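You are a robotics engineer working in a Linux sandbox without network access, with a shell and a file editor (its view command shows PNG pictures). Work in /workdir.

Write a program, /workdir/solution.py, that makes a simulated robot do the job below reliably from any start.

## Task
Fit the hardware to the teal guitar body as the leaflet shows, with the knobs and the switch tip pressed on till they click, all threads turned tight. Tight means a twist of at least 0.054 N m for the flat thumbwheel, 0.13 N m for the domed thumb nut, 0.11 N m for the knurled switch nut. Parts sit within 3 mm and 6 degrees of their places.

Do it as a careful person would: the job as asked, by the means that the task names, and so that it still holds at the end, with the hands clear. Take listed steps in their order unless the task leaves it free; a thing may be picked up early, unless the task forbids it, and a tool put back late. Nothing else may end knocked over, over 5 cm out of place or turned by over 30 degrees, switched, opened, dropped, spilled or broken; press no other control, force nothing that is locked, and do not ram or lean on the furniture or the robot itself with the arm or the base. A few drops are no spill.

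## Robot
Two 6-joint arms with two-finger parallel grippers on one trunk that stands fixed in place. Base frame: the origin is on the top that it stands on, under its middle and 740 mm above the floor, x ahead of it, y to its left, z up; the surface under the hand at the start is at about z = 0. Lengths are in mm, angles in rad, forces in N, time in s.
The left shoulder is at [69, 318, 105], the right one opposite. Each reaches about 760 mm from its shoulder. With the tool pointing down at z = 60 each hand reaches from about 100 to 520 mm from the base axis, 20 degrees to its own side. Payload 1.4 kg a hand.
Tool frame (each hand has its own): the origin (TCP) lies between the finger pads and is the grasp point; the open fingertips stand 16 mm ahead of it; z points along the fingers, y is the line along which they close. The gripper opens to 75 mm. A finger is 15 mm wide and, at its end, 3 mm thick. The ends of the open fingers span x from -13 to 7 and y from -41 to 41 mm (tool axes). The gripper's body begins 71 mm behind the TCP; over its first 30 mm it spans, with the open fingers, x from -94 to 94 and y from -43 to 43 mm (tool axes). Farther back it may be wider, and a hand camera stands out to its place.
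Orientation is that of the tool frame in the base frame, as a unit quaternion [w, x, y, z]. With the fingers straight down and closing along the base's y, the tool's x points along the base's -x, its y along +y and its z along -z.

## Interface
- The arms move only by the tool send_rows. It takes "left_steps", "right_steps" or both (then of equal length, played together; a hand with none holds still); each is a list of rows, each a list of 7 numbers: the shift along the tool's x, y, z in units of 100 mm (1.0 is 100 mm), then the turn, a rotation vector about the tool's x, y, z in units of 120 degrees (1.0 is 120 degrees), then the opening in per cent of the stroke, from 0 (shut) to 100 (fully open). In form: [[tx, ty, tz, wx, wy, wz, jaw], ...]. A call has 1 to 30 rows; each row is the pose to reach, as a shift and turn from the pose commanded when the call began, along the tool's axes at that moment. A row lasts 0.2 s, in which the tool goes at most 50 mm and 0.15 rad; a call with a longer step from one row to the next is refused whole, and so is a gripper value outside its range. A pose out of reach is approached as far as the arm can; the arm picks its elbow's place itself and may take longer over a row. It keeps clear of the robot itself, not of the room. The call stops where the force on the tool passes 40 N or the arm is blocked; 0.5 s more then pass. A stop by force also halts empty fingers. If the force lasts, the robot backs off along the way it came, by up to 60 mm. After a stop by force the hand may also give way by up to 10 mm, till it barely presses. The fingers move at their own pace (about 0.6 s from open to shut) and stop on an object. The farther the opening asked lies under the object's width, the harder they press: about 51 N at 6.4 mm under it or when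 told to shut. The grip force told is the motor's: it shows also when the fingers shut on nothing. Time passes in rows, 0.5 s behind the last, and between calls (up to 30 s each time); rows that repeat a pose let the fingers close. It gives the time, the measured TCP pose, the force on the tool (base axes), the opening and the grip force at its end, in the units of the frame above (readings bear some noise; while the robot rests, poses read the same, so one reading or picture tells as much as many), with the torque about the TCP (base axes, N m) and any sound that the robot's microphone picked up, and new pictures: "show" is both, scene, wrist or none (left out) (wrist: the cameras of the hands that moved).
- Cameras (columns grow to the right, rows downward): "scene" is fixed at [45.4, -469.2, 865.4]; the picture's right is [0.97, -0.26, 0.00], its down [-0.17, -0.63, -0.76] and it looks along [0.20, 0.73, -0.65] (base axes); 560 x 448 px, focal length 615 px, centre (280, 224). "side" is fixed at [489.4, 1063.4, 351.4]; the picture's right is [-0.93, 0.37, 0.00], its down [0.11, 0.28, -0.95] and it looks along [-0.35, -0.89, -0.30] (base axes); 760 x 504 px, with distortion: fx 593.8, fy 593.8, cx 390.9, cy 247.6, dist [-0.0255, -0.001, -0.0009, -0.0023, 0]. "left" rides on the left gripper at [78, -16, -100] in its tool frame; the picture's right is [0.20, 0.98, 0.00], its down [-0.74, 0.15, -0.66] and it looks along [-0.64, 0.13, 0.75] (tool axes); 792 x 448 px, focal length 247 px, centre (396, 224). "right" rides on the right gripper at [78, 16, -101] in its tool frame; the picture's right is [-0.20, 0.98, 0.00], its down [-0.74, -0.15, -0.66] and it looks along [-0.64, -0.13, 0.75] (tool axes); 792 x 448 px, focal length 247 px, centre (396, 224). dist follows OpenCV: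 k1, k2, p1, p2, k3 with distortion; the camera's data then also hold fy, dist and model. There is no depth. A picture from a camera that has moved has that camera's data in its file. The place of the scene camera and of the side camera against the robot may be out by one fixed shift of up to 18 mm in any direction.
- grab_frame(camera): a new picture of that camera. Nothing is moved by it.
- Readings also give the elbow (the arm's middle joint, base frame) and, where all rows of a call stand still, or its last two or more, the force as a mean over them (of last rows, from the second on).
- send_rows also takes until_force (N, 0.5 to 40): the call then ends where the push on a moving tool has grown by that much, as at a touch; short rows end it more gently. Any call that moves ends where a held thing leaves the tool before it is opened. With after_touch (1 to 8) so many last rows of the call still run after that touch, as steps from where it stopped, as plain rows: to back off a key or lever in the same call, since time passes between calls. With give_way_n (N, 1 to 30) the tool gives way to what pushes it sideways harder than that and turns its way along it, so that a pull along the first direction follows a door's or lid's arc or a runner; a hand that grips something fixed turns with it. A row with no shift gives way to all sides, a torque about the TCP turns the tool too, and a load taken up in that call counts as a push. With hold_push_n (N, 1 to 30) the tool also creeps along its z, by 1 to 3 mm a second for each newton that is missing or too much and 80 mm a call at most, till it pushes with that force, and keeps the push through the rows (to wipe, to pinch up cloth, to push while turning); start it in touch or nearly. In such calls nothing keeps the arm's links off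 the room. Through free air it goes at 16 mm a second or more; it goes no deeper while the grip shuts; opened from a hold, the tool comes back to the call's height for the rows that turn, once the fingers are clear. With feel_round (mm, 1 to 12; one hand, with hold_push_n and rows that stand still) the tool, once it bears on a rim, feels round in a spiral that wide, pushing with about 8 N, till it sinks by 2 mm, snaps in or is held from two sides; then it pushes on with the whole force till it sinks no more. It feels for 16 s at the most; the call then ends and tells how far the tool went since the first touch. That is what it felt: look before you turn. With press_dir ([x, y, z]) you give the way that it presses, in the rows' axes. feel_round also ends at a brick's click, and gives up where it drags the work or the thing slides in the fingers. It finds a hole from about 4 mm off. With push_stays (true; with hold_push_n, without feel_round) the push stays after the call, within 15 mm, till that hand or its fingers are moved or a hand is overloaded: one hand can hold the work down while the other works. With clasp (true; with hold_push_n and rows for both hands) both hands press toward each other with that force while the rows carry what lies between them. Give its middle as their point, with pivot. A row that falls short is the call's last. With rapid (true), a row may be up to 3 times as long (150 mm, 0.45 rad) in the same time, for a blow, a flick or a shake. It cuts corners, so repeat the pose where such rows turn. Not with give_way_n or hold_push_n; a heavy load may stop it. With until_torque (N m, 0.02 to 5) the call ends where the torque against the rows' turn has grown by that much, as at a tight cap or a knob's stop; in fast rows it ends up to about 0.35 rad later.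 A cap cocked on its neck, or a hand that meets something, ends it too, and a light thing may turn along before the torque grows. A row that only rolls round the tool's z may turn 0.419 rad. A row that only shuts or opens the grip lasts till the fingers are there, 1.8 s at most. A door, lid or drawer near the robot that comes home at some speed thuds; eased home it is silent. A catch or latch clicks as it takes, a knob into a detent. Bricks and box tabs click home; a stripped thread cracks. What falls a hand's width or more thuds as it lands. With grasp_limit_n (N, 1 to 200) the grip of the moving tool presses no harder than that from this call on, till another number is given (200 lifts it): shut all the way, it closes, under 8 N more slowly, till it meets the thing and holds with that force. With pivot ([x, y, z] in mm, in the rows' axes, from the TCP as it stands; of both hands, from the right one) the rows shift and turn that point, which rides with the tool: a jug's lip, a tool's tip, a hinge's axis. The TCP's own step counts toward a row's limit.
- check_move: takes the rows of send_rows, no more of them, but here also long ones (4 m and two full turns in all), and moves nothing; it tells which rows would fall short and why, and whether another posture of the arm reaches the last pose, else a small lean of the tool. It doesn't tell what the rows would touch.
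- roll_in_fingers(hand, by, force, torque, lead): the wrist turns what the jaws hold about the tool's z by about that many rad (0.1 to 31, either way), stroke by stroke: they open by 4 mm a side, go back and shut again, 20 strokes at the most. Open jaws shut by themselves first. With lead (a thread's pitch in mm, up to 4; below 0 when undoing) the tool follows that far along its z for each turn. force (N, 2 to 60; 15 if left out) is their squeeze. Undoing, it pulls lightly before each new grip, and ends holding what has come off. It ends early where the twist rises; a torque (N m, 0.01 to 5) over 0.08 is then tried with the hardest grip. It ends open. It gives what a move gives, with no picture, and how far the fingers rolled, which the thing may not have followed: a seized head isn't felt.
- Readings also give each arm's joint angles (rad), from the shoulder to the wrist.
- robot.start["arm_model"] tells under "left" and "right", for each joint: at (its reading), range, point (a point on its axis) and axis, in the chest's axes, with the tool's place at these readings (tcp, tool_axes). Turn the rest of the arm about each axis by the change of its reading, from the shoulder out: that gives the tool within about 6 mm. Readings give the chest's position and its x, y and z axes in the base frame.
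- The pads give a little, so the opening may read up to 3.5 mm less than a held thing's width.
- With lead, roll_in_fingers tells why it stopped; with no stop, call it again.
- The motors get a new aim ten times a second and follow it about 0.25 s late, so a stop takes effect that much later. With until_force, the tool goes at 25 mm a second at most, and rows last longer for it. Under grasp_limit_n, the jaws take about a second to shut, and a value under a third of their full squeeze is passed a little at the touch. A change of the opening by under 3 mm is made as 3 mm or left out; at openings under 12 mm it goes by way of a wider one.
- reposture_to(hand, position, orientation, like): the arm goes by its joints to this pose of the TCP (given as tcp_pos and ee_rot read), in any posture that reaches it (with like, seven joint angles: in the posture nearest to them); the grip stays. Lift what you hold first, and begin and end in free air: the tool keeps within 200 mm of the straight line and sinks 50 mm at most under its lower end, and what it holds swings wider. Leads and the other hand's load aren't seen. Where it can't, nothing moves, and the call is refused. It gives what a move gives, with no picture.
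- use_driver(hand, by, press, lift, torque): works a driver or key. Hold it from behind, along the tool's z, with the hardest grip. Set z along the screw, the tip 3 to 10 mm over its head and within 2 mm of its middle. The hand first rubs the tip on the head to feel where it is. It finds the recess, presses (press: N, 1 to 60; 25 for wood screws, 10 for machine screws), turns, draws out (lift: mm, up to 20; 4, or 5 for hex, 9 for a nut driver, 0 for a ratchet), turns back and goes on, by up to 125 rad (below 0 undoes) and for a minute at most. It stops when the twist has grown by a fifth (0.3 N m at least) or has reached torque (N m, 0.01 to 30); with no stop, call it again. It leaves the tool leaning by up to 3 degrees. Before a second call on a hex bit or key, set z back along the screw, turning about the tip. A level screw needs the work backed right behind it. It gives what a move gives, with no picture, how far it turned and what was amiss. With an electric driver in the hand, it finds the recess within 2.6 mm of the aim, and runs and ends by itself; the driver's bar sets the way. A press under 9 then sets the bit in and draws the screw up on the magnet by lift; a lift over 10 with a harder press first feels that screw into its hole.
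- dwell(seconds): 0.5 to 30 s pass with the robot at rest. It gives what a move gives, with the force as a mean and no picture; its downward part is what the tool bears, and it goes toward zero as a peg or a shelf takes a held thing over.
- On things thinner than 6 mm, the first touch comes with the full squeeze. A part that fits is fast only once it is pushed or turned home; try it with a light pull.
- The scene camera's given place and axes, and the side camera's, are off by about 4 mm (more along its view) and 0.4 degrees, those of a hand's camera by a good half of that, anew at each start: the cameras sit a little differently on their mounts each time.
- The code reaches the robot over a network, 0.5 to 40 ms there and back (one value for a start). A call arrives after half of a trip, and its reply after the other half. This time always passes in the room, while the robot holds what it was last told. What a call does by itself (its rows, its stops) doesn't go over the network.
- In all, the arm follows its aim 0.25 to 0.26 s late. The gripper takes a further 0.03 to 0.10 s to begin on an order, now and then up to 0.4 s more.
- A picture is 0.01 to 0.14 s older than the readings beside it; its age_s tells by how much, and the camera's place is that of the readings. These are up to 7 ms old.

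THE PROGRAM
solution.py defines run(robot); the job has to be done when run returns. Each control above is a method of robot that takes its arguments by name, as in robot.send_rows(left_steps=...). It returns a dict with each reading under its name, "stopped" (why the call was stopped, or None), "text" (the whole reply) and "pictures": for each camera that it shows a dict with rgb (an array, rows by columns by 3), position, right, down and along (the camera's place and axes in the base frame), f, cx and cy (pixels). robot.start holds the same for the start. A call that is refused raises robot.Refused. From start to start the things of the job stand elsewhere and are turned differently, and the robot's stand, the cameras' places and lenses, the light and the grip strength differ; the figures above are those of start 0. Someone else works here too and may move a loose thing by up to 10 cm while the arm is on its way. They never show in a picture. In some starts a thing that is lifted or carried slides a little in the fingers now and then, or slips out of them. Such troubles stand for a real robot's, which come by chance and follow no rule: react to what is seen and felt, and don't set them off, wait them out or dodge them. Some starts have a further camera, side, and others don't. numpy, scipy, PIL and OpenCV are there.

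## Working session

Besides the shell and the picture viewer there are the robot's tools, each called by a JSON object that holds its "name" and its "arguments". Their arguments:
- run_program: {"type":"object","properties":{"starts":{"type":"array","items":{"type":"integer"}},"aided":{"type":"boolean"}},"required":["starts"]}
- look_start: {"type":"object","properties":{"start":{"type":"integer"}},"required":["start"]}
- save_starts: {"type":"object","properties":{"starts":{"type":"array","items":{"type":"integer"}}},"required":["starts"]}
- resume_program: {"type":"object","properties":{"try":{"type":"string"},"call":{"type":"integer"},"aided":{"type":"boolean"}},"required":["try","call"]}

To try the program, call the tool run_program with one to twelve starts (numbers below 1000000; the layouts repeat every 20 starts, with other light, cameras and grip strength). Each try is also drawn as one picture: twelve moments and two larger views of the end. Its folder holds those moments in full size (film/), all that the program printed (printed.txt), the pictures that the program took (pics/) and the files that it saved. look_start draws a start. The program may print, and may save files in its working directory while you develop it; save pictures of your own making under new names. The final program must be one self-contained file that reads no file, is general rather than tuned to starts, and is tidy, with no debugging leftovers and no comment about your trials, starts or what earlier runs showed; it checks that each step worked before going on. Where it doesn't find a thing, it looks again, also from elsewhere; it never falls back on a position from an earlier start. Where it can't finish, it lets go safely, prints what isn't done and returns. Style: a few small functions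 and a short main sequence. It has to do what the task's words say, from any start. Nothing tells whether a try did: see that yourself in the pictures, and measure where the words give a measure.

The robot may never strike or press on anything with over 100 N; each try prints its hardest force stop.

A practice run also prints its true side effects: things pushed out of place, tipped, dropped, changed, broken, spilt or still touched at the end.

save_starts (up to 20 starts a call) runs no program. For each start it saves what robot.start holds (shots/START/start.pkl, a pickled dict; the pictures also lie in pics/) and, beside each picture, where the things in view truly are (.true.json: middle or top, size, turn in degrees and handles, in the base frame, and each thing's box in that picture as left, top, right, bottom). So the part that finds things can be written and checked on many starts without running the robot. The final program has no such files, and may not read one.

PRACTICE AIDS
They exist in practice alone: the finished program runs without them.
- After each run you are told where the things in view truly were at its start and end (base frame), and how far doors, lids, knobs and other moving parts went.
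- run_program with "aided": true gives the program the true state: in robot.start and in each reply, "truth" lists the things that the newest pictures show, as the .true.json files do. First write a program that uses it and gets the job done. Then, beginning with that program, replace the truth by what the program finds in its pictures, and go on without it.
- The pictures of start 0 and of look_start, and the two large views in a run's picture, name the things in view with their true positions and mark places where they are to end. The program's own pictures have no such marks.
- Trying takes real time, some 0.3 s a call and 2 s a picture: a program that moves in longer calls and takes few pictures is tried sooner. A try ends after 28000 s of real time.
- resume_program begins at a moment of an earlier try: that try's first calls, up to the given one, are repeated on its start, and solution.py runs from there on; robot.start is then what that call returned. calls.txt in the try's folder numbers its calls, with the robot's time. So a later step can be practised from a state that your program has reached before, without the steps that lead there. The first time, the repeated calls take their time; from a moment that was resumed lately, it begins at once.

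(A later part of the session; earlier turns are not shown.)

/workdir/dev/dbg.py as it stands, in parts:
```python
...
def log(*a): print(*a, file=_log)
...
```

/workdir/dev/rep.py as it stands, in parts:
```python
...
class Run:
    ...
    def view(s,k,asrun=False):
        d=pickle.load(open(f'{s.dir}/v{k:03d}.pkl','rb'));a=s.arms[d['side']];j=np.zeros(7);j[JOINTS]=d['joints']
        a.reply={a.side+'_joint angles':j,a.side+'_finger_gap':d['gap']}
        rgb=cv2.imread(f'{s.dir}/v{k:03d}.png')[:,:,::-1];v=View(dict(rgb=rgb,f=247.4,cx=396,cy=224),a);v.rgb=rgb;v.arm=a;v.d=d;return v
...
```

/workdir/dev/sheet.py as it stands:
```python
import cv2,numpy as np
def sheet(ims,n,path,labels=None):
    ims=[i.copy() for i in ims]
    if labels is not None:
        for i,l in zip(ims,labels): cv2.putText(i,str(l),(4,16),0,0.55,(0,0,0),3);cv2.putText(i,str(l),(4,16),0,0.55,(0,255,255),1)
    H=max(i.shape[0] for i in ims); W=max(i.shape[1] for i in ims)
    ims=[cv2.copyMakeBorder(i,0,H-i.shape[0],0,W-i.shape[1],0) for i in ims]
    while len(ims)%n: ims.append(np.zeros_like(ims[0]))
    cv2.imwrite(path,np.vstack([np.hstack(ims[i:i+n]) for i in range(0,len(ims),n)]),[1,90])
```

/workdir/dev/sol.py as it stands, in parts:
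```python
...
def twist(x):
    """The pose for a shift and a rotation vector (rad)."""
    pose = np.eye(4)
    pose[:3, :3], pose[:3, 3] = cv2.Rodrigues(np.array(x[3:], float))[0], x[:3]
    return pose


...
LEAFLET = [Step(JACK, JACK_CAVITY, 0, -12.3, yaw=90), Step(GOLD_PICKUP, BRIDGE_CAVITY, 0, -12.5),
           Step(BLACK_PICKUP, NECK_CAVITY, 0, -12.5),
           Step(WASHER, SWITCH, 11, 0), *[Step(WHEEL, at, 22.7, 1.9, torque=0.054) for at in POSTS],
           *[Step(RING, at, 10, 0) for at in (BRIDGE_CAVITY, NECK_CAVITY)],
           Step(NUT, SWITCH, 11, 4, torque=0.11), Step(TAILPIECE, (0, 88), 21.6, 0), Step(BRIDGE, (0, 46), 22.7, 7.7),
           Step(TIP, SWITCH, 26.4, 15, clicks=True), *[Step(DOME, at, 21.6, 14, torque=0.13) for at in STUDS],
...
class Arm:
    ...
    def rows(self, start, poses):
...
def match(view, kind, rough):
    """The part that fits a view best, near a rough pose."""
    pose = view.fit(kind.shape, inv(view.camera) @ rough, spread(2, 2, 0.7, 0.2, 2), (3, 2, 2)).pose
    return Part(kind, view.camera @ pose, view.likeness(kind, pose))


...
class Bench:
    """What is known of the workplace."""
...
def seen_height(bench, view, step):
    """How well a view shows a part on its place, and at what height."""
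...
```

```bash
cd /workdir; cat src/30_vision.py src/50_body.py | cut -c1-170; sed -n 95,205p src/20_shapes.py; cat dev/rep.py
```

```text
# ------------------------------------------------------------------ fitting shapes to pictures

def teal(colour):
    return (colour[..., 1] - colour[..., 0]) / (colour[..., 1] + colour[..., 0] + 20)


def sample(image, pixels):
    grid = np.asarray(pixels, np.float32).reshape(-1, np.shape(pixels)[-2], 2)
    values = cv2.remap(image, grid, None, cv2.INTER_LINEAR, borderMode=cv2.BORDER_REPLICATE)
    return values.reshape(np.shape(pixels)[:-1] + image.shape[2:])


def tones(colour):
    """Brightness, warmth (red to blue) and greenness of colours, as logarithms."""
    mix = np.float32([[0.3, 0.5, 0.2], [1, 0, -1], [-0.5, 1, -0.5]])
    return np.log(colour + np.float32(12)) @ mix.T


def grain(image, faint):
    """The direction of the edges in an image, as complex numbers of twice its angle and a size up to 1."""
    down, across = (cv2.Sobel(image, cv2.CV_32F, *order, scale=1 / 8).reshape(*image.shape[:2], -1)
                    for order in ((0, 1), (1, 0)))
    return ((across + 1j * down) ** 2).sum(2) / ((across ** 2 + down ** 2).sum(2) + faint ** 2)


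def colour_grain(image):
    return grain(tones(image) * np.float32([1, 1.5, 1.5]), 0.025)


@dataclass
class Fit:
    pose: np.ndarray        # in the camera's frame
    weight: np.ndarray      # what the edges tell about a twist of that pose
    edges: int              # points of the outline that lie on an edge
    support: float          # their share of the visible outline


class View:
    """A picture of a hand camera, with the pose of the camera."""

    def __init__(self, picture, arm):
        self.image = cv2.GaussianBlur(picture['rgb'].astype(np.float32), (0, 0), 0.6)
        self.focal, self.centre = picture['f'], np.array([picture['cx'], picture['cy']]) - 0.5
        self.joints, self.gap, self.camera = arm.joints, arm.gap, arm.hand @ arm.mount
        self.hidden = np.zeros(self.image.shape[:2], np.uint8)
        self.hidden[300:, 170:620] = 1
        self.hide(fingers(self.gap), inv(arm.mount))

    def grain(self):
        lines = colour_grain(self.image)
        return np.dstack([lines.real, lines.imag])

    def bench_tones(self):
        colours = tones(self.image[:200:4, ::4]).reshape(-1, 3)
        wooden = (colours[:, 1] > 0.1) & (colours[:, 2] < 0.1)
        return np.median(colours[wooden] if wooden.any() else colours, axis=0)

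    def project(self, pose, points):
        points = apply(pose, points)
        return points[..., :2] / np.maximum(points[..., 2:], 5) * self.focal + self.centre

    def hull(self, pose, points):
        return cv2.convexHull(np.round(self.project(pose, points)).astype(np.int32))

    def hide(self, shape, pose):
        for solid in shape:
            cv2.fillConvexPoly(self.hidden, self.hull(pose, solid), 1)
            cv2.polylines(self.hidden, [self.hull(pose, solid)], True, 1, 5)

    def shows(self, pixels):
        inside = ((pixels > 3) & (pixels < np.array(self.hidden.shape[::-1]) - 4)).all(-1)
        column, row = np.moveaxis(np.where(inside[..., None], pixels + 0.5, 0).astype(int), -1, 0)
        return inside & (self.hidden[row, column] == 0)

    def rim(self, pose):
        """Points at which the sight passes over the body's far edge, and their outward normals in the picture."""
        sides = np.roll(BODY_OUTLINE, -1, 0) - BODY_OUTLINE
        k, share = np.array([(k, at / length) for k, length in enumerate(norm(sides, axis=1))
                             for at in np.arange(1.5, length, 3)]).T
        along = np.c_[sides, 0 * sides[:, 0]][k.astype(int)]
        centres = np.c_[BODY_OUTLINE[k.astype(int)], 0 * k - BODY_ROUNDING - 0.25] + share[:, None] * along
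        outward = np.cross(along, inv(pose)[:3, 3] - centres)
        outward /= norm(outward, axis=1)[:, None]
        points, normals = centres + BODY_ROUNDING * outward, outward @ pose[:2, :3].T
        far = (outward[:, 2] > 0.05) & (apply(pose, points)[:, 2] > 30)
        return np.c_[points, normals / norm(normals, axis=1)[:, None], 0 * k][far]

    def outline(self, shape, pose, screens=(), of_body=False):
        """Visible points on a shape's outlines, and their outward normals in the picture."""
        heights = np.full(self.hidden.shape, -1e3, np.float32)
        for solid in sorted([*shape, *screens], key=lambda points: points[:, 2].max()):
            if np.ptp(solid[:, 2]) > 0 and apply(pose, solid)[:, 2].min() > 10:
                cv2.fillConvexPoly(heights, self.hull(pose, solid), solid[:, 2].max())
        found = [self.rim(pose) if of_body else np.zeros((0, 6))]
        for solid in shape:
            if apply(pose, solid)[:, 2].min() > 10:
                pixels = self.project(pose, solid)
                start = cv2.convexHull(pixels.astype(np.float32), returnPoints=False).ravel()
                end = np.roll(start, -1)
                side = pixels[end] - pixels[start]
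                length = norm(side, axis=1) + 1e-9
                along = np.arange(1, min(length.sum(), 3000), 2.0)
                k = np.searchsorted(np.cumsum(length), along)
                share = 1 - (np.cumsum(length)[k] - along) / length[k]
                points = solid[start[k]] + share[:, None] * (solid[end[k]] - solid[start[k]])
                normals = side[k, ::-1] * [1, -1] / length[k, None]
                found.append(np.c_[points, normals, np.full(len(k), solid[:, 2].max())])
        points, normals, top = np.split(np.vstack(found), [3, 5], axis=1)
        pixels = self.project(pose, points)
        seen = np.flatnonzero(self.shows(pixels))
        outer, inner = (heights[tuple(np.round(pixels[seen] + step * normals[seen]).astype(int).T[::-1])]
                        for step in (2.5, -1.5))
        seen = seen[(outer < points[seen, 2] + 0.5) & (inner < top[seen, 0] + 0.1)]
        return points[seen], normals[seen]

    def edges(self, pixels, normals, reach, on_teal):
        """How far along each normal the likeliest edge lies, and how strong it is."""
        steps = np.arange(-reach - 3, reach + 3.1, 0.5)
        line, across = pixels[:, None] + steps[:, None] * normals[:, None], normals[:, None, ::-1] * [1, -1]
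        colours = sum(sample(self.image, line + side * across) for side in (-1, 0, 1)) / 3
        slope = norm(colours[:, 6:-4] - colours[:, 4:-6], axis=2)
        inner, outer, steps = colours[:, 1:-9], colours[:, 9:-1], steps[5:-5]
        strength = slope / np.sqrt(20 + (inner + outer).mean(2) / 2)
        inner, outer = teal(inner[on_teal]), teal(outer[on_teal])
        strength[on_teal] *= np.clip([(outer - inner) / 0.15, outer / 0.1 + 0.5, (0.12 - inner) / 0.1], 0, 1).prod(0)
        peaks = (slope[:, 1:-1] >= slope[:, 2:]) & (slope[:, 1:-1] > slope[:, :-2])
        strength = strength[:, 1:-1] * peaks * np.exp(-(steps[1:-1] / reach) ** 2)
        row, best = np.arange(len(pixels)), strength.argmax(1)
        left, middle, right = (slope[row, best + k] for k in range(3))
        return steps[best + 1] + 0.25 * (left - right) / np.minimum(left - 2 * middle + right, -1e-6), strength[row, best]

    def fit(self, shape, guess, doubt, reaches=(4, 3, 2, 2), screens=(), of_body=False, start=None):
        """Move a shape from a guessed pose, no further than doubt suggests, onto the picture's edges."""
        pose = guess if start is None else start
        for reach in reaches:
            points, normals = self.outline(shape, pose, screens, of_body)
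            if len(points) < 6:
                return Fit(pose, np.zeros((6, 6)), 0, 0.0)
            pixels = self.project(pose, points)
            offset, strength = self.edges(pixels, normals, reach, of_body & (points[:, 2] >= 0))
            goal, trust = (pixels * normals).sum(1) + offset, np.clip(strength / 0.6 - 0.5, 0, 1)
            for _ in range(3):
                seen = apply(pose, points)
                error = goal - (self.project(pose, points) * normals).sum(1)
                pull = np.c_[normals, -(normals * seen[:, :2]).sum(1) / seen[:, 2]] * self.focal / seen[:, 2:]
                pull = pull @ pose[:3, :3]
                slopes = np.c_[pull, np.cross(points, pull)]
                weights = trust / (1 + (4 * error / reach) ** 2) / (reach / 2) ** 2
                weight = slopes.T @ (slopes * weights[:, None])
                away = untwist(inv(guess) @ pose) / doubt ** 2
                pose = pose @ twist(np.linalg.solve(weight + np.diag(doubt ** -2), slopes.T @ (weights * error) - away))
        hits = trust * (abs(error) < 0.9)
        return Fit(pose, weight, int(hits.sum()), hits.mean())

    def agreement(self, shape, pose, screens=()):
        """How well the picture's edges run along each point of a shape's outlines, from -1 to 1."""
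        points, normals = self.outline(shape, pose, screens)
        if len(points) < 4:
            return np.zeros(1)
        pixels, expected = self.project(pose, points), (normals @ [1, -1j]) ** 2
        beside = [sample(self.grain, pixels + side * normals) @ [1, 1j] for side in (-0.5, 0.5)]
        return (beside * expected).real.max(0)

    def snap(self, kind, pose, xs, ys):
        """A part's pose, shifted within its own plane to where its outlines best match the picture."""
        points, normals = self.outline(kind.shape, pose)
        if len(points) < 4:
            return pose
        shifts = np.array(list(itertools.product(xs, ys, [0])))
        pixels = self.project(pose, points + shifts[:, None])
        match = (sample(self.grain, pixels) @ [1, 1j] * (normals @ [1, -1j]) ** 2).real * self.shows(pixels)
        return pose @ shift(*shifts[match.mean(1).argmax()])

    def likeness(self, kind, pose):
        """How much a part at a pose looks like the picture, up to 1."""
        whole = self.agreement(kind.shape, pose).mean()
        return min(whole, self.agreement(kind.marks, pose, kind.solids).mean() + 0.25) if kind.marks else whole

    def from_above(self, plane, xs, ys):
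        """The picture, redrawn on a grid in a plane; and where that is seen."""
        grid = np.stack(np.broadcast_arrays(xs[:, None], ys[None], 0), -1)
        pixels = self.project(inv(self.camera) @ plane, grid)
        return sample(self.image, pixels), self.shows(pixels)


# ------------------------------------------------------------------ the body, and calibration by it

def spot_body(view):
    """A rough pose of the body, from the shape of its teal top."""
    xs, ys = np.arange(0, 760, 2.0), np.arange(-560, 560, 2.0)
    colour, seen = view.from_above(shift(z=BODY_HEIGHT), xs, ys)
    top = (np.clip(teal(colour) / 0.1, -1, 1) * seen).astype(np.float32)
    best = (-1, None)
    for yaw in range(-42, 43, 6):
        outlines = [np.round(outline[:, :2] @ turn(yaw)[1::-1, :2].T / 2 + 145).astype(np.int32)
                    for outline in (BODY_OUTLINE, *CAVITIES)]
        inside = cv2.fillPoly(np.zeros((291, 291), np.uint8), outlines, 1)
        bands = cv2.dilate(inside, np.ones((15, 15))) - cv2.erode(inside, np.ones((15, 15)))
        match = cv2.filter2D(top, -1, np.float32(bands * (2.0 * inside - 1) / bands.sum()))
        i, j = np.unravel_index(match.argmax(), match.shape)
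        best = max(best, (match[i, j], shift(xs[i], ys[j], BODY_HEIGHT) @ turn(yaw)), key=lambda pair: pair[0])
    return best[1]


def fit_body(view, rough, screens=()):
    guess, doubt = inv(view.camera) @ rough, spread(15, 15, 15, 5, 5)
    first = view.fit(CAVITIES, guess, doubt, (12, 9, 7, 5, 4), [*PEGS, *screens], True)
    return view.fit(CAVITIES + PEGS, guess, doubt, (4, 3, 3, 2, 2), screens, True, first.pose)


def seat_camera(arm, views):
    """Find where the camera sits on the hand, from the fingers in its pictures."""
    mounts, guess, doubt = [], inv(arm.mount), spread(3, 3, 3, 0.01, 0.01)
    for view in views:
        masked, view.hidden = view.hidden, np.zeros_like(view.hidden)
        view.hidden[270:] = 1
        fits = [view.fit(fingers(view.gap), guess, doubt, (8, 6, 4, 3, 2, 2), start=guess @ shift(x, y))
                for x in span(3, 3) for y in span(6, 3)]
        mounts.append(inv(max(fits, key=lambda fit: fit.edges).pose)[:3, 3])
        view.hidden = masked
    arm.mount[:3, 3] = np.median(mounts, axis=0)


def calibrate(arms, sights, body):
    """Find the arms' errors and the body's pose, from (arm, view, fit) of the body."""
    def unpack(values):
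        for arm, errors in zip(arms, values[4:].reshape(len(arms), -1)):
            arm.errors = errors * LIKELY_ERRORS
        return shift(values[0], values[1], BODY_HEIGHT + values[2]) @ turn(values[3])

    def misfits(values):
        placed = unpack(values)
        return np.array([scale @ untwist(inv(fit.pose) @ inv(arm.hand_at(view.joints) @ arm.mount) @ placed)
                         for (arm, view, fit), scale in zip(sights, scales)])

    play = np.diag(spread(0.7, 0.7, 0.7, 0.2, 0.2) ** 2)
    scales = [inv(np.linalg.cholesky(play + inv(fit.weight + 1e-6 * np.eye(6)))) for _, _, fit in sights]
    values = np.r_[body[:2, 3], 0, bearing(body[:3, 0]), np.zeros(len(arms) * len(LIKELY_ERRORS))]
    prior = np.r_[0, 0, 1, 0, np.ones(len(values) - 4)]
    for tolerance in (1000, 30, 8, 4):
        misfit = misfits(values)
        slopes = np.array([(misfits(values + step) - misfit).ravel() * 100 for step in np.eye(len(values)) / 100])
        weights = np.repeat(1 / (1 + (norm(misfit, axis=1) / tolerance) ** 2), 6)
        weighed = slopes * weights
        values -= np.linalg.solve(weighed @ slopes.T + np.diag(prior), weighed @ misfit.ravel() + prior * values)
    return unpack(values)


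def look_from(arm, radius, out, roll, stoop=0):
    """A view from some distance and direction from the arm's foot; stooping, the camera looks down more steeply."""
    place = shift(*arm.foot, TRAVEL_HEIGHT + 10 - stoop) @ turn(out) @ shift(radius)
    arm.travel(arm.aloft(place @ turn(roll) @ leant(-stoop)))
    return arm.look()


def sight_body(view):
    fit = fit_body(view, spot_body(view))
    return fit if fit.support > 0.6 and fit.edges > 200 else None


def find_body(arms):
    """Look for the body with one hand after the other, and return its rough pose."""
    for out, arm in itertools.product((-40, -10, -65), arms):
        view = look_from(arm, 270, out * np.sign(arm.foot[1]), 0)
        fit = sight_body(view)
        if fit:
            return view.camera @ fit.pose
    raise Trouble('the teal body was not found')


def study_body(arms, body):
    """Look at the body from several sides with each hand, and calibrate the arms by it."""
    sights = []
    for arm in arms:
        middle, views = apply(body, [-10, -10, 0])[:2] - arm.foot, []
        for roll, back in ((-95, 30), (-50, 40), (0, 130), (0, 20), (50, 40), (95, 30)):
            place = middle - apply(turn(bearing(middle) + roll), [back, 0, 0])[:2]
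            views.append(look_from(arm, min(norm(place), 460), bearing(place), roll))
        seat_camera(arm, views)
        fits = [(arm, view, sight_body(view)) for view in views]
        sights += [sight for sight in fits if sight[2]]
    return calibrate(arms, sights, body)
    face: list      # its level outlines as seen from above, all at about one height
    grip: float = 0     # the height at which the fingertips hold it
    tipped: float = 0   # how far it has fallen over

    shape = property(lambda self: self.solids + self.marks)
    round = property(lambda self: self.size[0] == self.size[1])
    small = property(lambda self: self.size[0] < 40)

    def footprint(self, margin=0.0, z=0.0):
        length, width = np.add(self.size[:2], 2 * margin)
        return plate(length, width, z, width / 2 if self.round else max(margin, 0) + 2)

    def volume(self):
        return np.vstack([self.footprint(), self.footprint(0, self.size[2])])

    def on_edge(self):
        """The pose on an edge from which it topples toward standing: over an end if it is small, else over a side."""
        pose = turn(70, (0, 1, 0)) if self.small else turn(min(bearing(self.size[:0:-1]) + 14, 66), (1, 0, 0))
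        return shift(z=-apply(pose, self.volume())[:, 2].min()) @ pose


def poles(z):
    return [disc(2.6, z, x, y) for x in range(-25, 26, 10) for y in (-9, 9)]


def holes(radius, z, apart):
    return [disc(radius, z, x) for x in (-apart / 2, apart / 2)]


def knob(name, finish):
    return Kind(name, (23.6, 23.6, 16), finish, [lathe([(11.8, 0), (11.8, 13), (11.4, 15)])], [disc(7.1, 16)],
                [disc(11.6, 15), disc(7.1, 15)])


BOBBINS = [bar(68, 18.6, 2.5, 25.3, 8.7, 0.5, 0, y) for y in (-9.2, 9.2)]
JACK = Kind('jack plate', (55, 28, 18), CHROME, [bar(55, 27.5, 12, 14.5, 12.3, 0.6), plate(54, 26.5, 14.5, 11.8)],
            [disc(3, 18)], [plate(55, 27.3, 14.3, 12.3), disc(3, 14.3)], grip=10)
GOLD_PICKUP = Kind('gold pickup', (70, 38, 26), GOLD, [bar(70, 37.8, 0, 25, 2.6, 1.5)], poles(25.3),
                   [plate(69, 37, 25, 2), *poles(25)], grip=14)
BLACK_PICKUP = Kind('black pickup', (70, 38, 26), BLACK, [bar(69.6, 37.6, 0, 2.5, 1.5), *BOBBINS], poles(25.7),
                    [plate(68, 37, 25.4, 8.7), *poles(25.4)], grip=14)
WASHER = Kind('washer', (34, 34, 4), CREAM, [lathe([(17.1, 0), (17.1, 4)])], [disc(6.2, 4)], [disc(17, 4), disc(6.2, 4)])
WHEEL = Kind('thumbwheel', (21, 21, 6), GOLD, [lathe([(10.6, 0), (10.6, 5.2), (10, 5.8)])],
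             [disc(2.2, 5.8), disc(10.3, 5.7)], [disc(10.5, 5.6), disc(2.1, 5.6)])
RING = Kind('ring', (90, 48, 8), CREAM, [bar(90, 47.8, 0, 7.6, 1.3)], [plate(71.5, 39.3, 7.6)],
            [plate(90, 48, 7.6, 1.3), plate(71.5, 39.3, 7.6)])
NUT = Kind('switch nut', (19.5, 19.5, 6), BLACK, [lathe([(9.7, 0), (9.7, 5.8)])], [], [disc(9.7, 3), disc(5.6, 3)])
TAILPIECE = Kind('tailpiece', (102, 18, 14), CHROME, [bar(102, 18, 11.5, 14, 7, 2.4)], holes(3.3, 14, 82),
                 [plate(101, 17, 13.5, 7), *holes(3.3, 13.5, 82)])
BRIDGE = Kind('bridge', (90, 14, 13), GOLD, [bar(90, 13.8, 0, 10, 6, 1)], holes(2.3, 10, 74),
              [plate(90, 14, 10, 6), *holes(2.3, 10, 74)])
TIP = Kind('switch tip', (10.4, 10.4, 16), CREAM, [lathe([(5.2, 0), (5.2, 13.2), (3.5, 16)])], [], [disc(5.2, 13)])
DOME = Kind('domed nut', (18, 18, 13), CHROME,
            [lathe([(9, 0), (9, 9.3)]), lathe([(9, 9.3), (8, 10.6), (5.5, 12), (0.5, 13)])], [], [disc(9, 9.5)])
ORANGE_KNOB, BLACK_KNOB = knob('orange knob', ORANGE), knob('black knob', BLACK)


def fallen(kind, degrees, solids=None, marks=(), finish=None):
    """The kind of thing that a part is when it has fallen over."""
    solids, rest = solids or kind.solids, turn(-degrees, (0, 1, 0) if kind.small else (1, 0, 0))
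    corners = apply(rest, np.vstack(solids))
    length, width, height = size = tuple(np.ceil(np.ptp(corners, axis=0) - 0.1))
    rest = shift(*-corners.min(0) - [length / 2, width / 2, 0]) @ rest
    solids, marks = ([apply(rest, points) for points in shape] for shape in (solids, marks))
    widest = height / 2 if kind.small and degrees < 180 else height
    face = [plate(length, width, widest, width / 2 if length == width else 2), *marks]
    grip = 0 if kind.small else height / 2 - 1
    return Kind(kind.name, size, finish or kind.finish, solids, marks, face, grip, degrees)


FALLEN = [fallen(JACK, 67, [*JACK.solids, bar(40.7, 18.7, 0, 12, 1)], finish=MIXED),
          fallen(GOLD_PICKUP, 90), fallen(GOLD_PICKUP, 180),
          fallen(BLACK_PICKUP, 90, finish=MIXED), fallen(BLACK_PICKUP, 180, finish=GOLD),
          fallen(TAILPIECE, 90, [bar(102, 18, 0, 14, 7, 2.4)]), fallen(BRIDGE, 90, [*BRIDGE.solids, bar(62, 7, 10, 13)]),
          *[fallen(kind, 90) for kind in (WHEEL, TIP, DOME, ORANGE_KNOB, BLACK_KNOB)],
          fallen(TIP, 180, marks=[disc(2, 0)]),
          fallen(DOME, 180, [lathe([(9, 0), (9, 1)]), disc(0.1, 13)], [disc(2.9, 0)], MIXED),
          *[fallen(kind, 180, marks=[disc(3.1, 0)]) for kind in (ORANGE_KNOB, BLACK_KNOB)]]


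@dataclass(eq=False)
class Step:
    """A part and its place on the body."""
    kind: Kind
    at: tuple
    entry: float        # the height of its foot where it meets its peg or rim
    seat: float         # and where it is home
    yaw: float = 0
    torque: float = 0   # N m that make its thread tight
    clicks: bool = False

    starts_on_top = property(lambda self: self.kind in (NUT, DOME))

    def pose(self, height):
        return shift(*self.at, height) @ turn(self.yaw)


LEAFLET = [Step(JACK, JACK_CAVITY, 0, -12.3, yaw=90), Step(GOLD_PICKUP, BRIDGE_CAVITY, 0, -12.5),
           Step(BLACK_PICKUP, NECK_CAVITY, 0, -12.5),
           Step(WASHER, SWITCH, 11, 0), *[Step(WHEEL, at, 22.7, 1.9, torque=0.054) for at in POSTS],
           *[Step(RING, at, 10, 0) for at in (BRIDGE_CAVITY, NECK_CAVITY)],
           Step(NUT, SWITCH, 11, 4, torque=0.11), Step(TAILPIECE, (0, 88), 21.6, 0), Step(BRIDGE, (0, 46), 22.7, 7.7),
           Step(TIP, SWITCH, 26.4, 15, clicks=True), *[Step(DOME, at, 21.6, 14, torque=0.13) for at in STUDS],
           *[Step(ORANGE_KNOB, at, 11.8, 1, clicks=True) for at in NECK_POTS],
           *[Step(BLACK_KNOB, at, 11.8, 1, clicks=True) for at in TAIL_POTS]]
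KINDS = list({step.kind: None for step in LEAFLET})


def rests_of(kind):
    """A kind of part, upright and in the other ways in which it can lie."""
    return [other for other in KINDS + FALLEN if other.name == kind.name]
from sol import *
from sheet import sheet
import pickle,glob,time,sys,re
np.set_printoptions(precision=2,suppress=True,linewidth=200)
def show(T): return untwist(T)*[1,1,1,57.296,57.296,57.296]
class Rob: pass
class Run:
    def __init__(s,name):
        s.dir=glob.glob(f'../runs/{name}*')[0];r=Rob();r.start=pickle.load(open(s.dir+'/start.pkl','rb'));s.arms={h:Arm(r,h) for h in('left','right')}
        try:
            s.body,cal,s.ncal=pickle.load(open(s.dir+'/cal.pkl','rb'))
            for a,(e,m) in zip(s.arms.values(),cal):a.errors,a.mount=e,m
        except FileNotFoundError: pass
        s.n=len(glob.glob(s.dir+'/v*.png'))
    def view(s,k,asrun=False):
        d=pickle.load(open(f'{s.dir}/v{k:03d}.pkl','rb'));a=s.arms[d['side']];j=np.zeros(7);j[JOINTS]=d['joints']
        a.reply={a.side+'_joint angles':j,a.side+'_finger_gap':d['gap']}
        rgb=cv2.imread(f'{s.dir}/v{k:03d}.png')[:,:,::-1];v=View(dict(rgb=rgb,f=247.4,cx=396,cy=224),a);v.rgb=rgb;v.arm=a;v.d=d;return v
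def canvas(v,s=1,gamma=1):return cv2.resize(np.ascontiguousarray((255*(v.rgb[:,:,::-1]/255.)**gamma).astype(np.uint8)),None,fx=s,fy=s,interpolation=cv2.INTER_CUBIC)
def dots(im,v,shape,T,s=1,col=(0,0,255),screens=(),body=False):
    P,n=v.outline(shape,T,screens,body)
    for u in (v.project(T,P)+.5)*s-.5: cv2.circle(im,tuple(np.round(u*16).astype(int)),8 if s<3 else 14,col,-1,cv2.LINE_AA,4)
import json
NAMES={'open black pickup':'black pickup','cream pickup ring':'ring','covered gold pickup':'gold pickup','saddle bridge':'bridge','tailpiece':'tailpiece','jack plate':'jack plate','cream switch washer':'washer','flat thumbwheel':'thumbwheel','domed thumb nut':'domed nut','black knob':'black knob','orange knob':'orange knob'}
def truth(start):
    out={}
    for f in glob.glob(f'../shots/{start%20}/pics/*.true.json'):
        for t in json.load(open(f))['things']:
            if t['name'] in NAMES: out[(t['name'],*t['centre'])]=(NAMES[t['name']],shift(*t['centre'][:2])@turn(t['yaw']+(90 if t['size'][1]>t['size'][0]+5 else 0)),t['size'][2])
    return list(out.values())
SURV=[f'012_start{s}' for s in(21,22,24,25,27,28,29,30)]+['011_start3','011_start6']
def startof(R):return int(R.dir.split('start')[-1])
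```

```bash
cd /workdir/dev; cat > endchk.py <<'E'
from rep import *
import sol
sol.log=lambda *a:None
from multiprocessing import Pool
def one(name):
    R=Run(name);L=open(R.dir+'/log.txt').read().split('\n');out=[];k=None;step=0;rows=[]
    for l in L:
        m=re.match(r'\s*\[view (\d+)',l)
        if m:k=int(m[1])
        if l.startswith('CHECKPOINT'):step=int(l.split()[2])
        if l.strip().startswith('body [') and step>=11:
            x=[float(t) for t in re.findall(r'-?\d+\.?\d*',l)][:6];b=twist(np.array(x)/[1,1,1,57.296,57.296,57.296])
        if l.strip().startswith('sits') and step>=11: rows.append((k,step,b))
    for k,step,b in rows:
        v=R.view(k);bench=Bench([],b,b);r=[]
        for i in (0,1,2,6,7,10):
            s=LEAFLET[i];m,h=seen_height(bench,v,s);r.append('%.2f@%4.1f'%(m,h-s.seat))
        out.append(f'{name} v{k} s{step} '+'  '.join(r))
    return '\n'.join(out)
with Pool(6) as p:print('\n'.join(p.map(one,['054_start%d'%s for s in(402,405,407,413,415,416)])))
E
nproc; time python3 endchk.py
```

```text
2
054_start402 v177 s11 0.94@ 0.1  0.92@-1.5  0.82@-1.4  0.88@-0.3  0.96@-0.4  0.00@17.5
054_start402 v198 s12 0.00@15.0  0.83@ 1.4  0.70@-0.7  0.97@ 0.7  0.96@ 0.9  0.76@ 0.7
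054_start402 v219 s13 0.96@ 0.0  0.87@ 1.2  0.00@15.0  0.94@ 0.6  0.96@ 0.7  0.85@-0.5
054_start402 v227 s14 0.94@-0.2  0.85@-0.7  0.84@-1.8  0.97@ 0.8  0.71@-0.3  0.77@-0.2
054_start402 v235 s15 0.96@ 0.7  0.93@-0.0  0.67@-0.6  0.93@-0.3  0.71@ 0.3  0.92@-0.1
054_start402 v243 s16 0.71@-0.3  0.65@ 0.0  0.63@-0.6  0.87@-0.9  0.85@ 0.2  0.91@-1.5
054_start402 v251 s17 0.72@ 0.6  0.76@ 0.2  0.57@-0.2  0.71@ 1.8  0.74@ 1.0  0.83@-0.7
054_start405 v318 s11 0.17@ 9.6  0.78@-1.0  0.39@12.9  0.89@ 0.7  0.25@ 7.9  0.77@ 2.8
054_start405 v339 s12 0.00@15.0  0.87@-1.0  0.00@15.0  0.98@-0.2  0.00@12.5  0.82@-0.4
054_start405 v360 s13 0.00@15.0  0.90@-1.9  0.00@15.0  0.97@-0.2  0.00@12.5  0.85@-1.6
054_start405 v368 s14 -0.01@ 2.4  0.88@-0.4  0.33@ 0.6  0.89@ 2.9  0.31@ 2.9  0.91@-1.4
054_start405 v376 s15 0.03@ 0.1  0.82@-0.8  0.45@12.1  0.89@ 1.3  0.36@ 4.0  0.83@ 0.5
054_start405 v430 s16 0.51@ 7.5  0.00@15.0  0.00@15.0  0.96@ 5.0  0.00@12.5  0.88@17.5
054_start405 v438 s17 0.00@15.0  0.82@16.1  0.00@15.0  0.93@ 8.7  0.00@12.5  0.64@ 3.1
054_start407 v173 s11 0.95@ 1.2  0.66@ 0.3  0.72@ 0.0  0.92@ 1.3  0.95@ 1.4  0.99@ 2.1
054_start407 v196 s12 0.96@ 1.5  0.94@ 1.2  0.00@15.0  0.97@ 1.9  0.00@12.5  0.93@ 0.4
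054_start407 v219 s13 0.94@ 1.1  0.80@ 1.3  0.67@-1.3  0.97@ 0.9  0.96@ 0.6  0.77@ 1.6
054_start407 v227 s14 0.96@ 0.3  0.81@-0.8  0.72@ 0.1  0.93@ 0.5  0.94@ 0.3  0.74@ 1.0
054_start407 v235 s15 0.95@-0.2  0.79@ 0.6  0.64@-0.3  0.93@ 1.0  0.90@ 1.0  0.73@-0.1
054_start407 v236 s15 0.96@-1.0  0.80@ 0.3  0.81@-0.4  0.95@ 1.3  0.95@ 0.2  0.76@ 0.3
054_start407 v240 s15 0.86@ 0.8  0.50@ 1.2  0.30@10.6  0.73@ 1.3  0.89@ 1.3  0.77@ 0.8
054_start407 v248 s16 0.74@ 1.1  0.91@-0.6  0.66@16.0  0.82@-0.6  0.86@ 0.9  0.87@ 0.6
054_start407 v256 s17 0.00@15.0  0.84@-0.7  0.00@15.0  0.87@ 1.7  0.00@12.5  0.74@ 2.7
054_start407 v257 s17 0.00@15.0  0.94@-0.6  0.00@15.0  0.97@ 0.0  0.00@12.5  0.79@-0.8
054_start407 v261 s17 0.86@ 0.7  0.53@11.8  0.47@15.4  0.92@ 0.5  0.85@ 1.7  0.00@17.5
054_start413 v176 s11 0.94@ 1.0  0.93@ 0.4  0.70@-0.9  0.98@-0.7  0.97@ 0.2  0.00@17.5
054_start413 v197 s12 0.00@15.0  0.97@-1.2  0.00@15.0  0.98@-0.1  0.00@12.5  0.83@ 0.5
054_start413 v218 s13 0.00@15.0  0.97@-0.4  0.00@15.0  0.96@-0.5  0.00@12.5  0.82@-0.6
054_start413 v238 s14 0.97@-0.8  0.88@-1.7  0.70@-1.3  0.97@ 0.4  0.85@ 2.4  0.87@-2.9
054_start413 v246 s15 0.93@-0.1  0.87@-1.4  0.67@-1.4  0.96@ 0.3  0.80@-0.1  0.85@-1.3
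054_start413 v254 s16 0.95@ 0.6  0.72@-0.8  0.00@15.0  0.89@ 2.6  0.00@12.5  0.73@ 0.9
054_start413 v262 s17 0.82@-0.1  0.46@16.2  0.00@15.0  0.69@ 7.7  0.00@12.5  0.75@ 1.3
054_start415 v185 s11 0.94@ 1.0  0.80@-1.0  0.83@-0.8  0.97@ 1.4  0.96@-0.3  0.87@ 9.6
054_start415 v206 s12 0.94@-0.2  0.95@ 1.7  0.00@15.0  0.97@ 0.0  0.00@12.5  0.84@-0.4
054_start415 v227 s13 0.96@ 0.2  0.91@ 0.8  0.00@15.0  0.96@ 0.7  0.00@12.5  0.80@-0.1
054_start415 v235 s14 0.94@ 0.5  0.74@-1.0  0.00@15.0  0.93@ 1.8  0.94@ 1.3  0.00@17.5
054_start415 v243 s15 0.95@ 0.1  0.75@-1.2  0.78@-1.5  0.89@ 0.8  0.95@ 1.3  0.78@ 3.9
054_start415 v251 s16 0.95@ 0.3  0.63@ 2.2  0.78@-1.1  0.91@ 0.8  0.91@ 1.9  0.98@ 3.1
054_start415 v265 s17 0.94@-0.4  0.87@-0.4  0.74@-1.1  0.92@ 0.4  0.86@ 0.5  0.79@ 0.9
054_start416 v210 s11 0.94@ 0.0  0.92@ 8.2  0.82@-1.4  0.98@-0.7  0.97@-0.4  0.00@17.5
054_start416 v231 s12 0.00@15.0  0.96@-2.2  0.00@15.0  0.98@ 0.4  0.00@12.5  0.83@-0.2
054_start416 v252 s13 0.00@15.0  0.94@ 1.7  0.00@15.0  0.97@-0.1  0.00@12.5  0.82@ 0.4
054_start416 v260 s14 0.95@ 0.2  0.86@-1.5  0.73@-0.9  0.94@ 0.3  0.96@ 0.5  0.68@ 1.7
054_start416 v268 s15 0.95@-1.4  0.87@-1.1  0.85@-1.4  0.95@ 0.7  0.83@ 0.2  0.81@-0.2
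054_start416 v288 s16 0.95@ 0.9  0.97@12.6  0.52@-1.3  0.98@ 1.1  0.90@ 0.9  0.59@ 0.9
054_start416 v305 s17 0.96@-0.7  0.72@-1.0  0.60@ 2.8  0.93@-0.0  0.96@ 0.0  0.79@ 0.6
real	0m7.959s
user	0m14.271s
sys	0m0.371s
```

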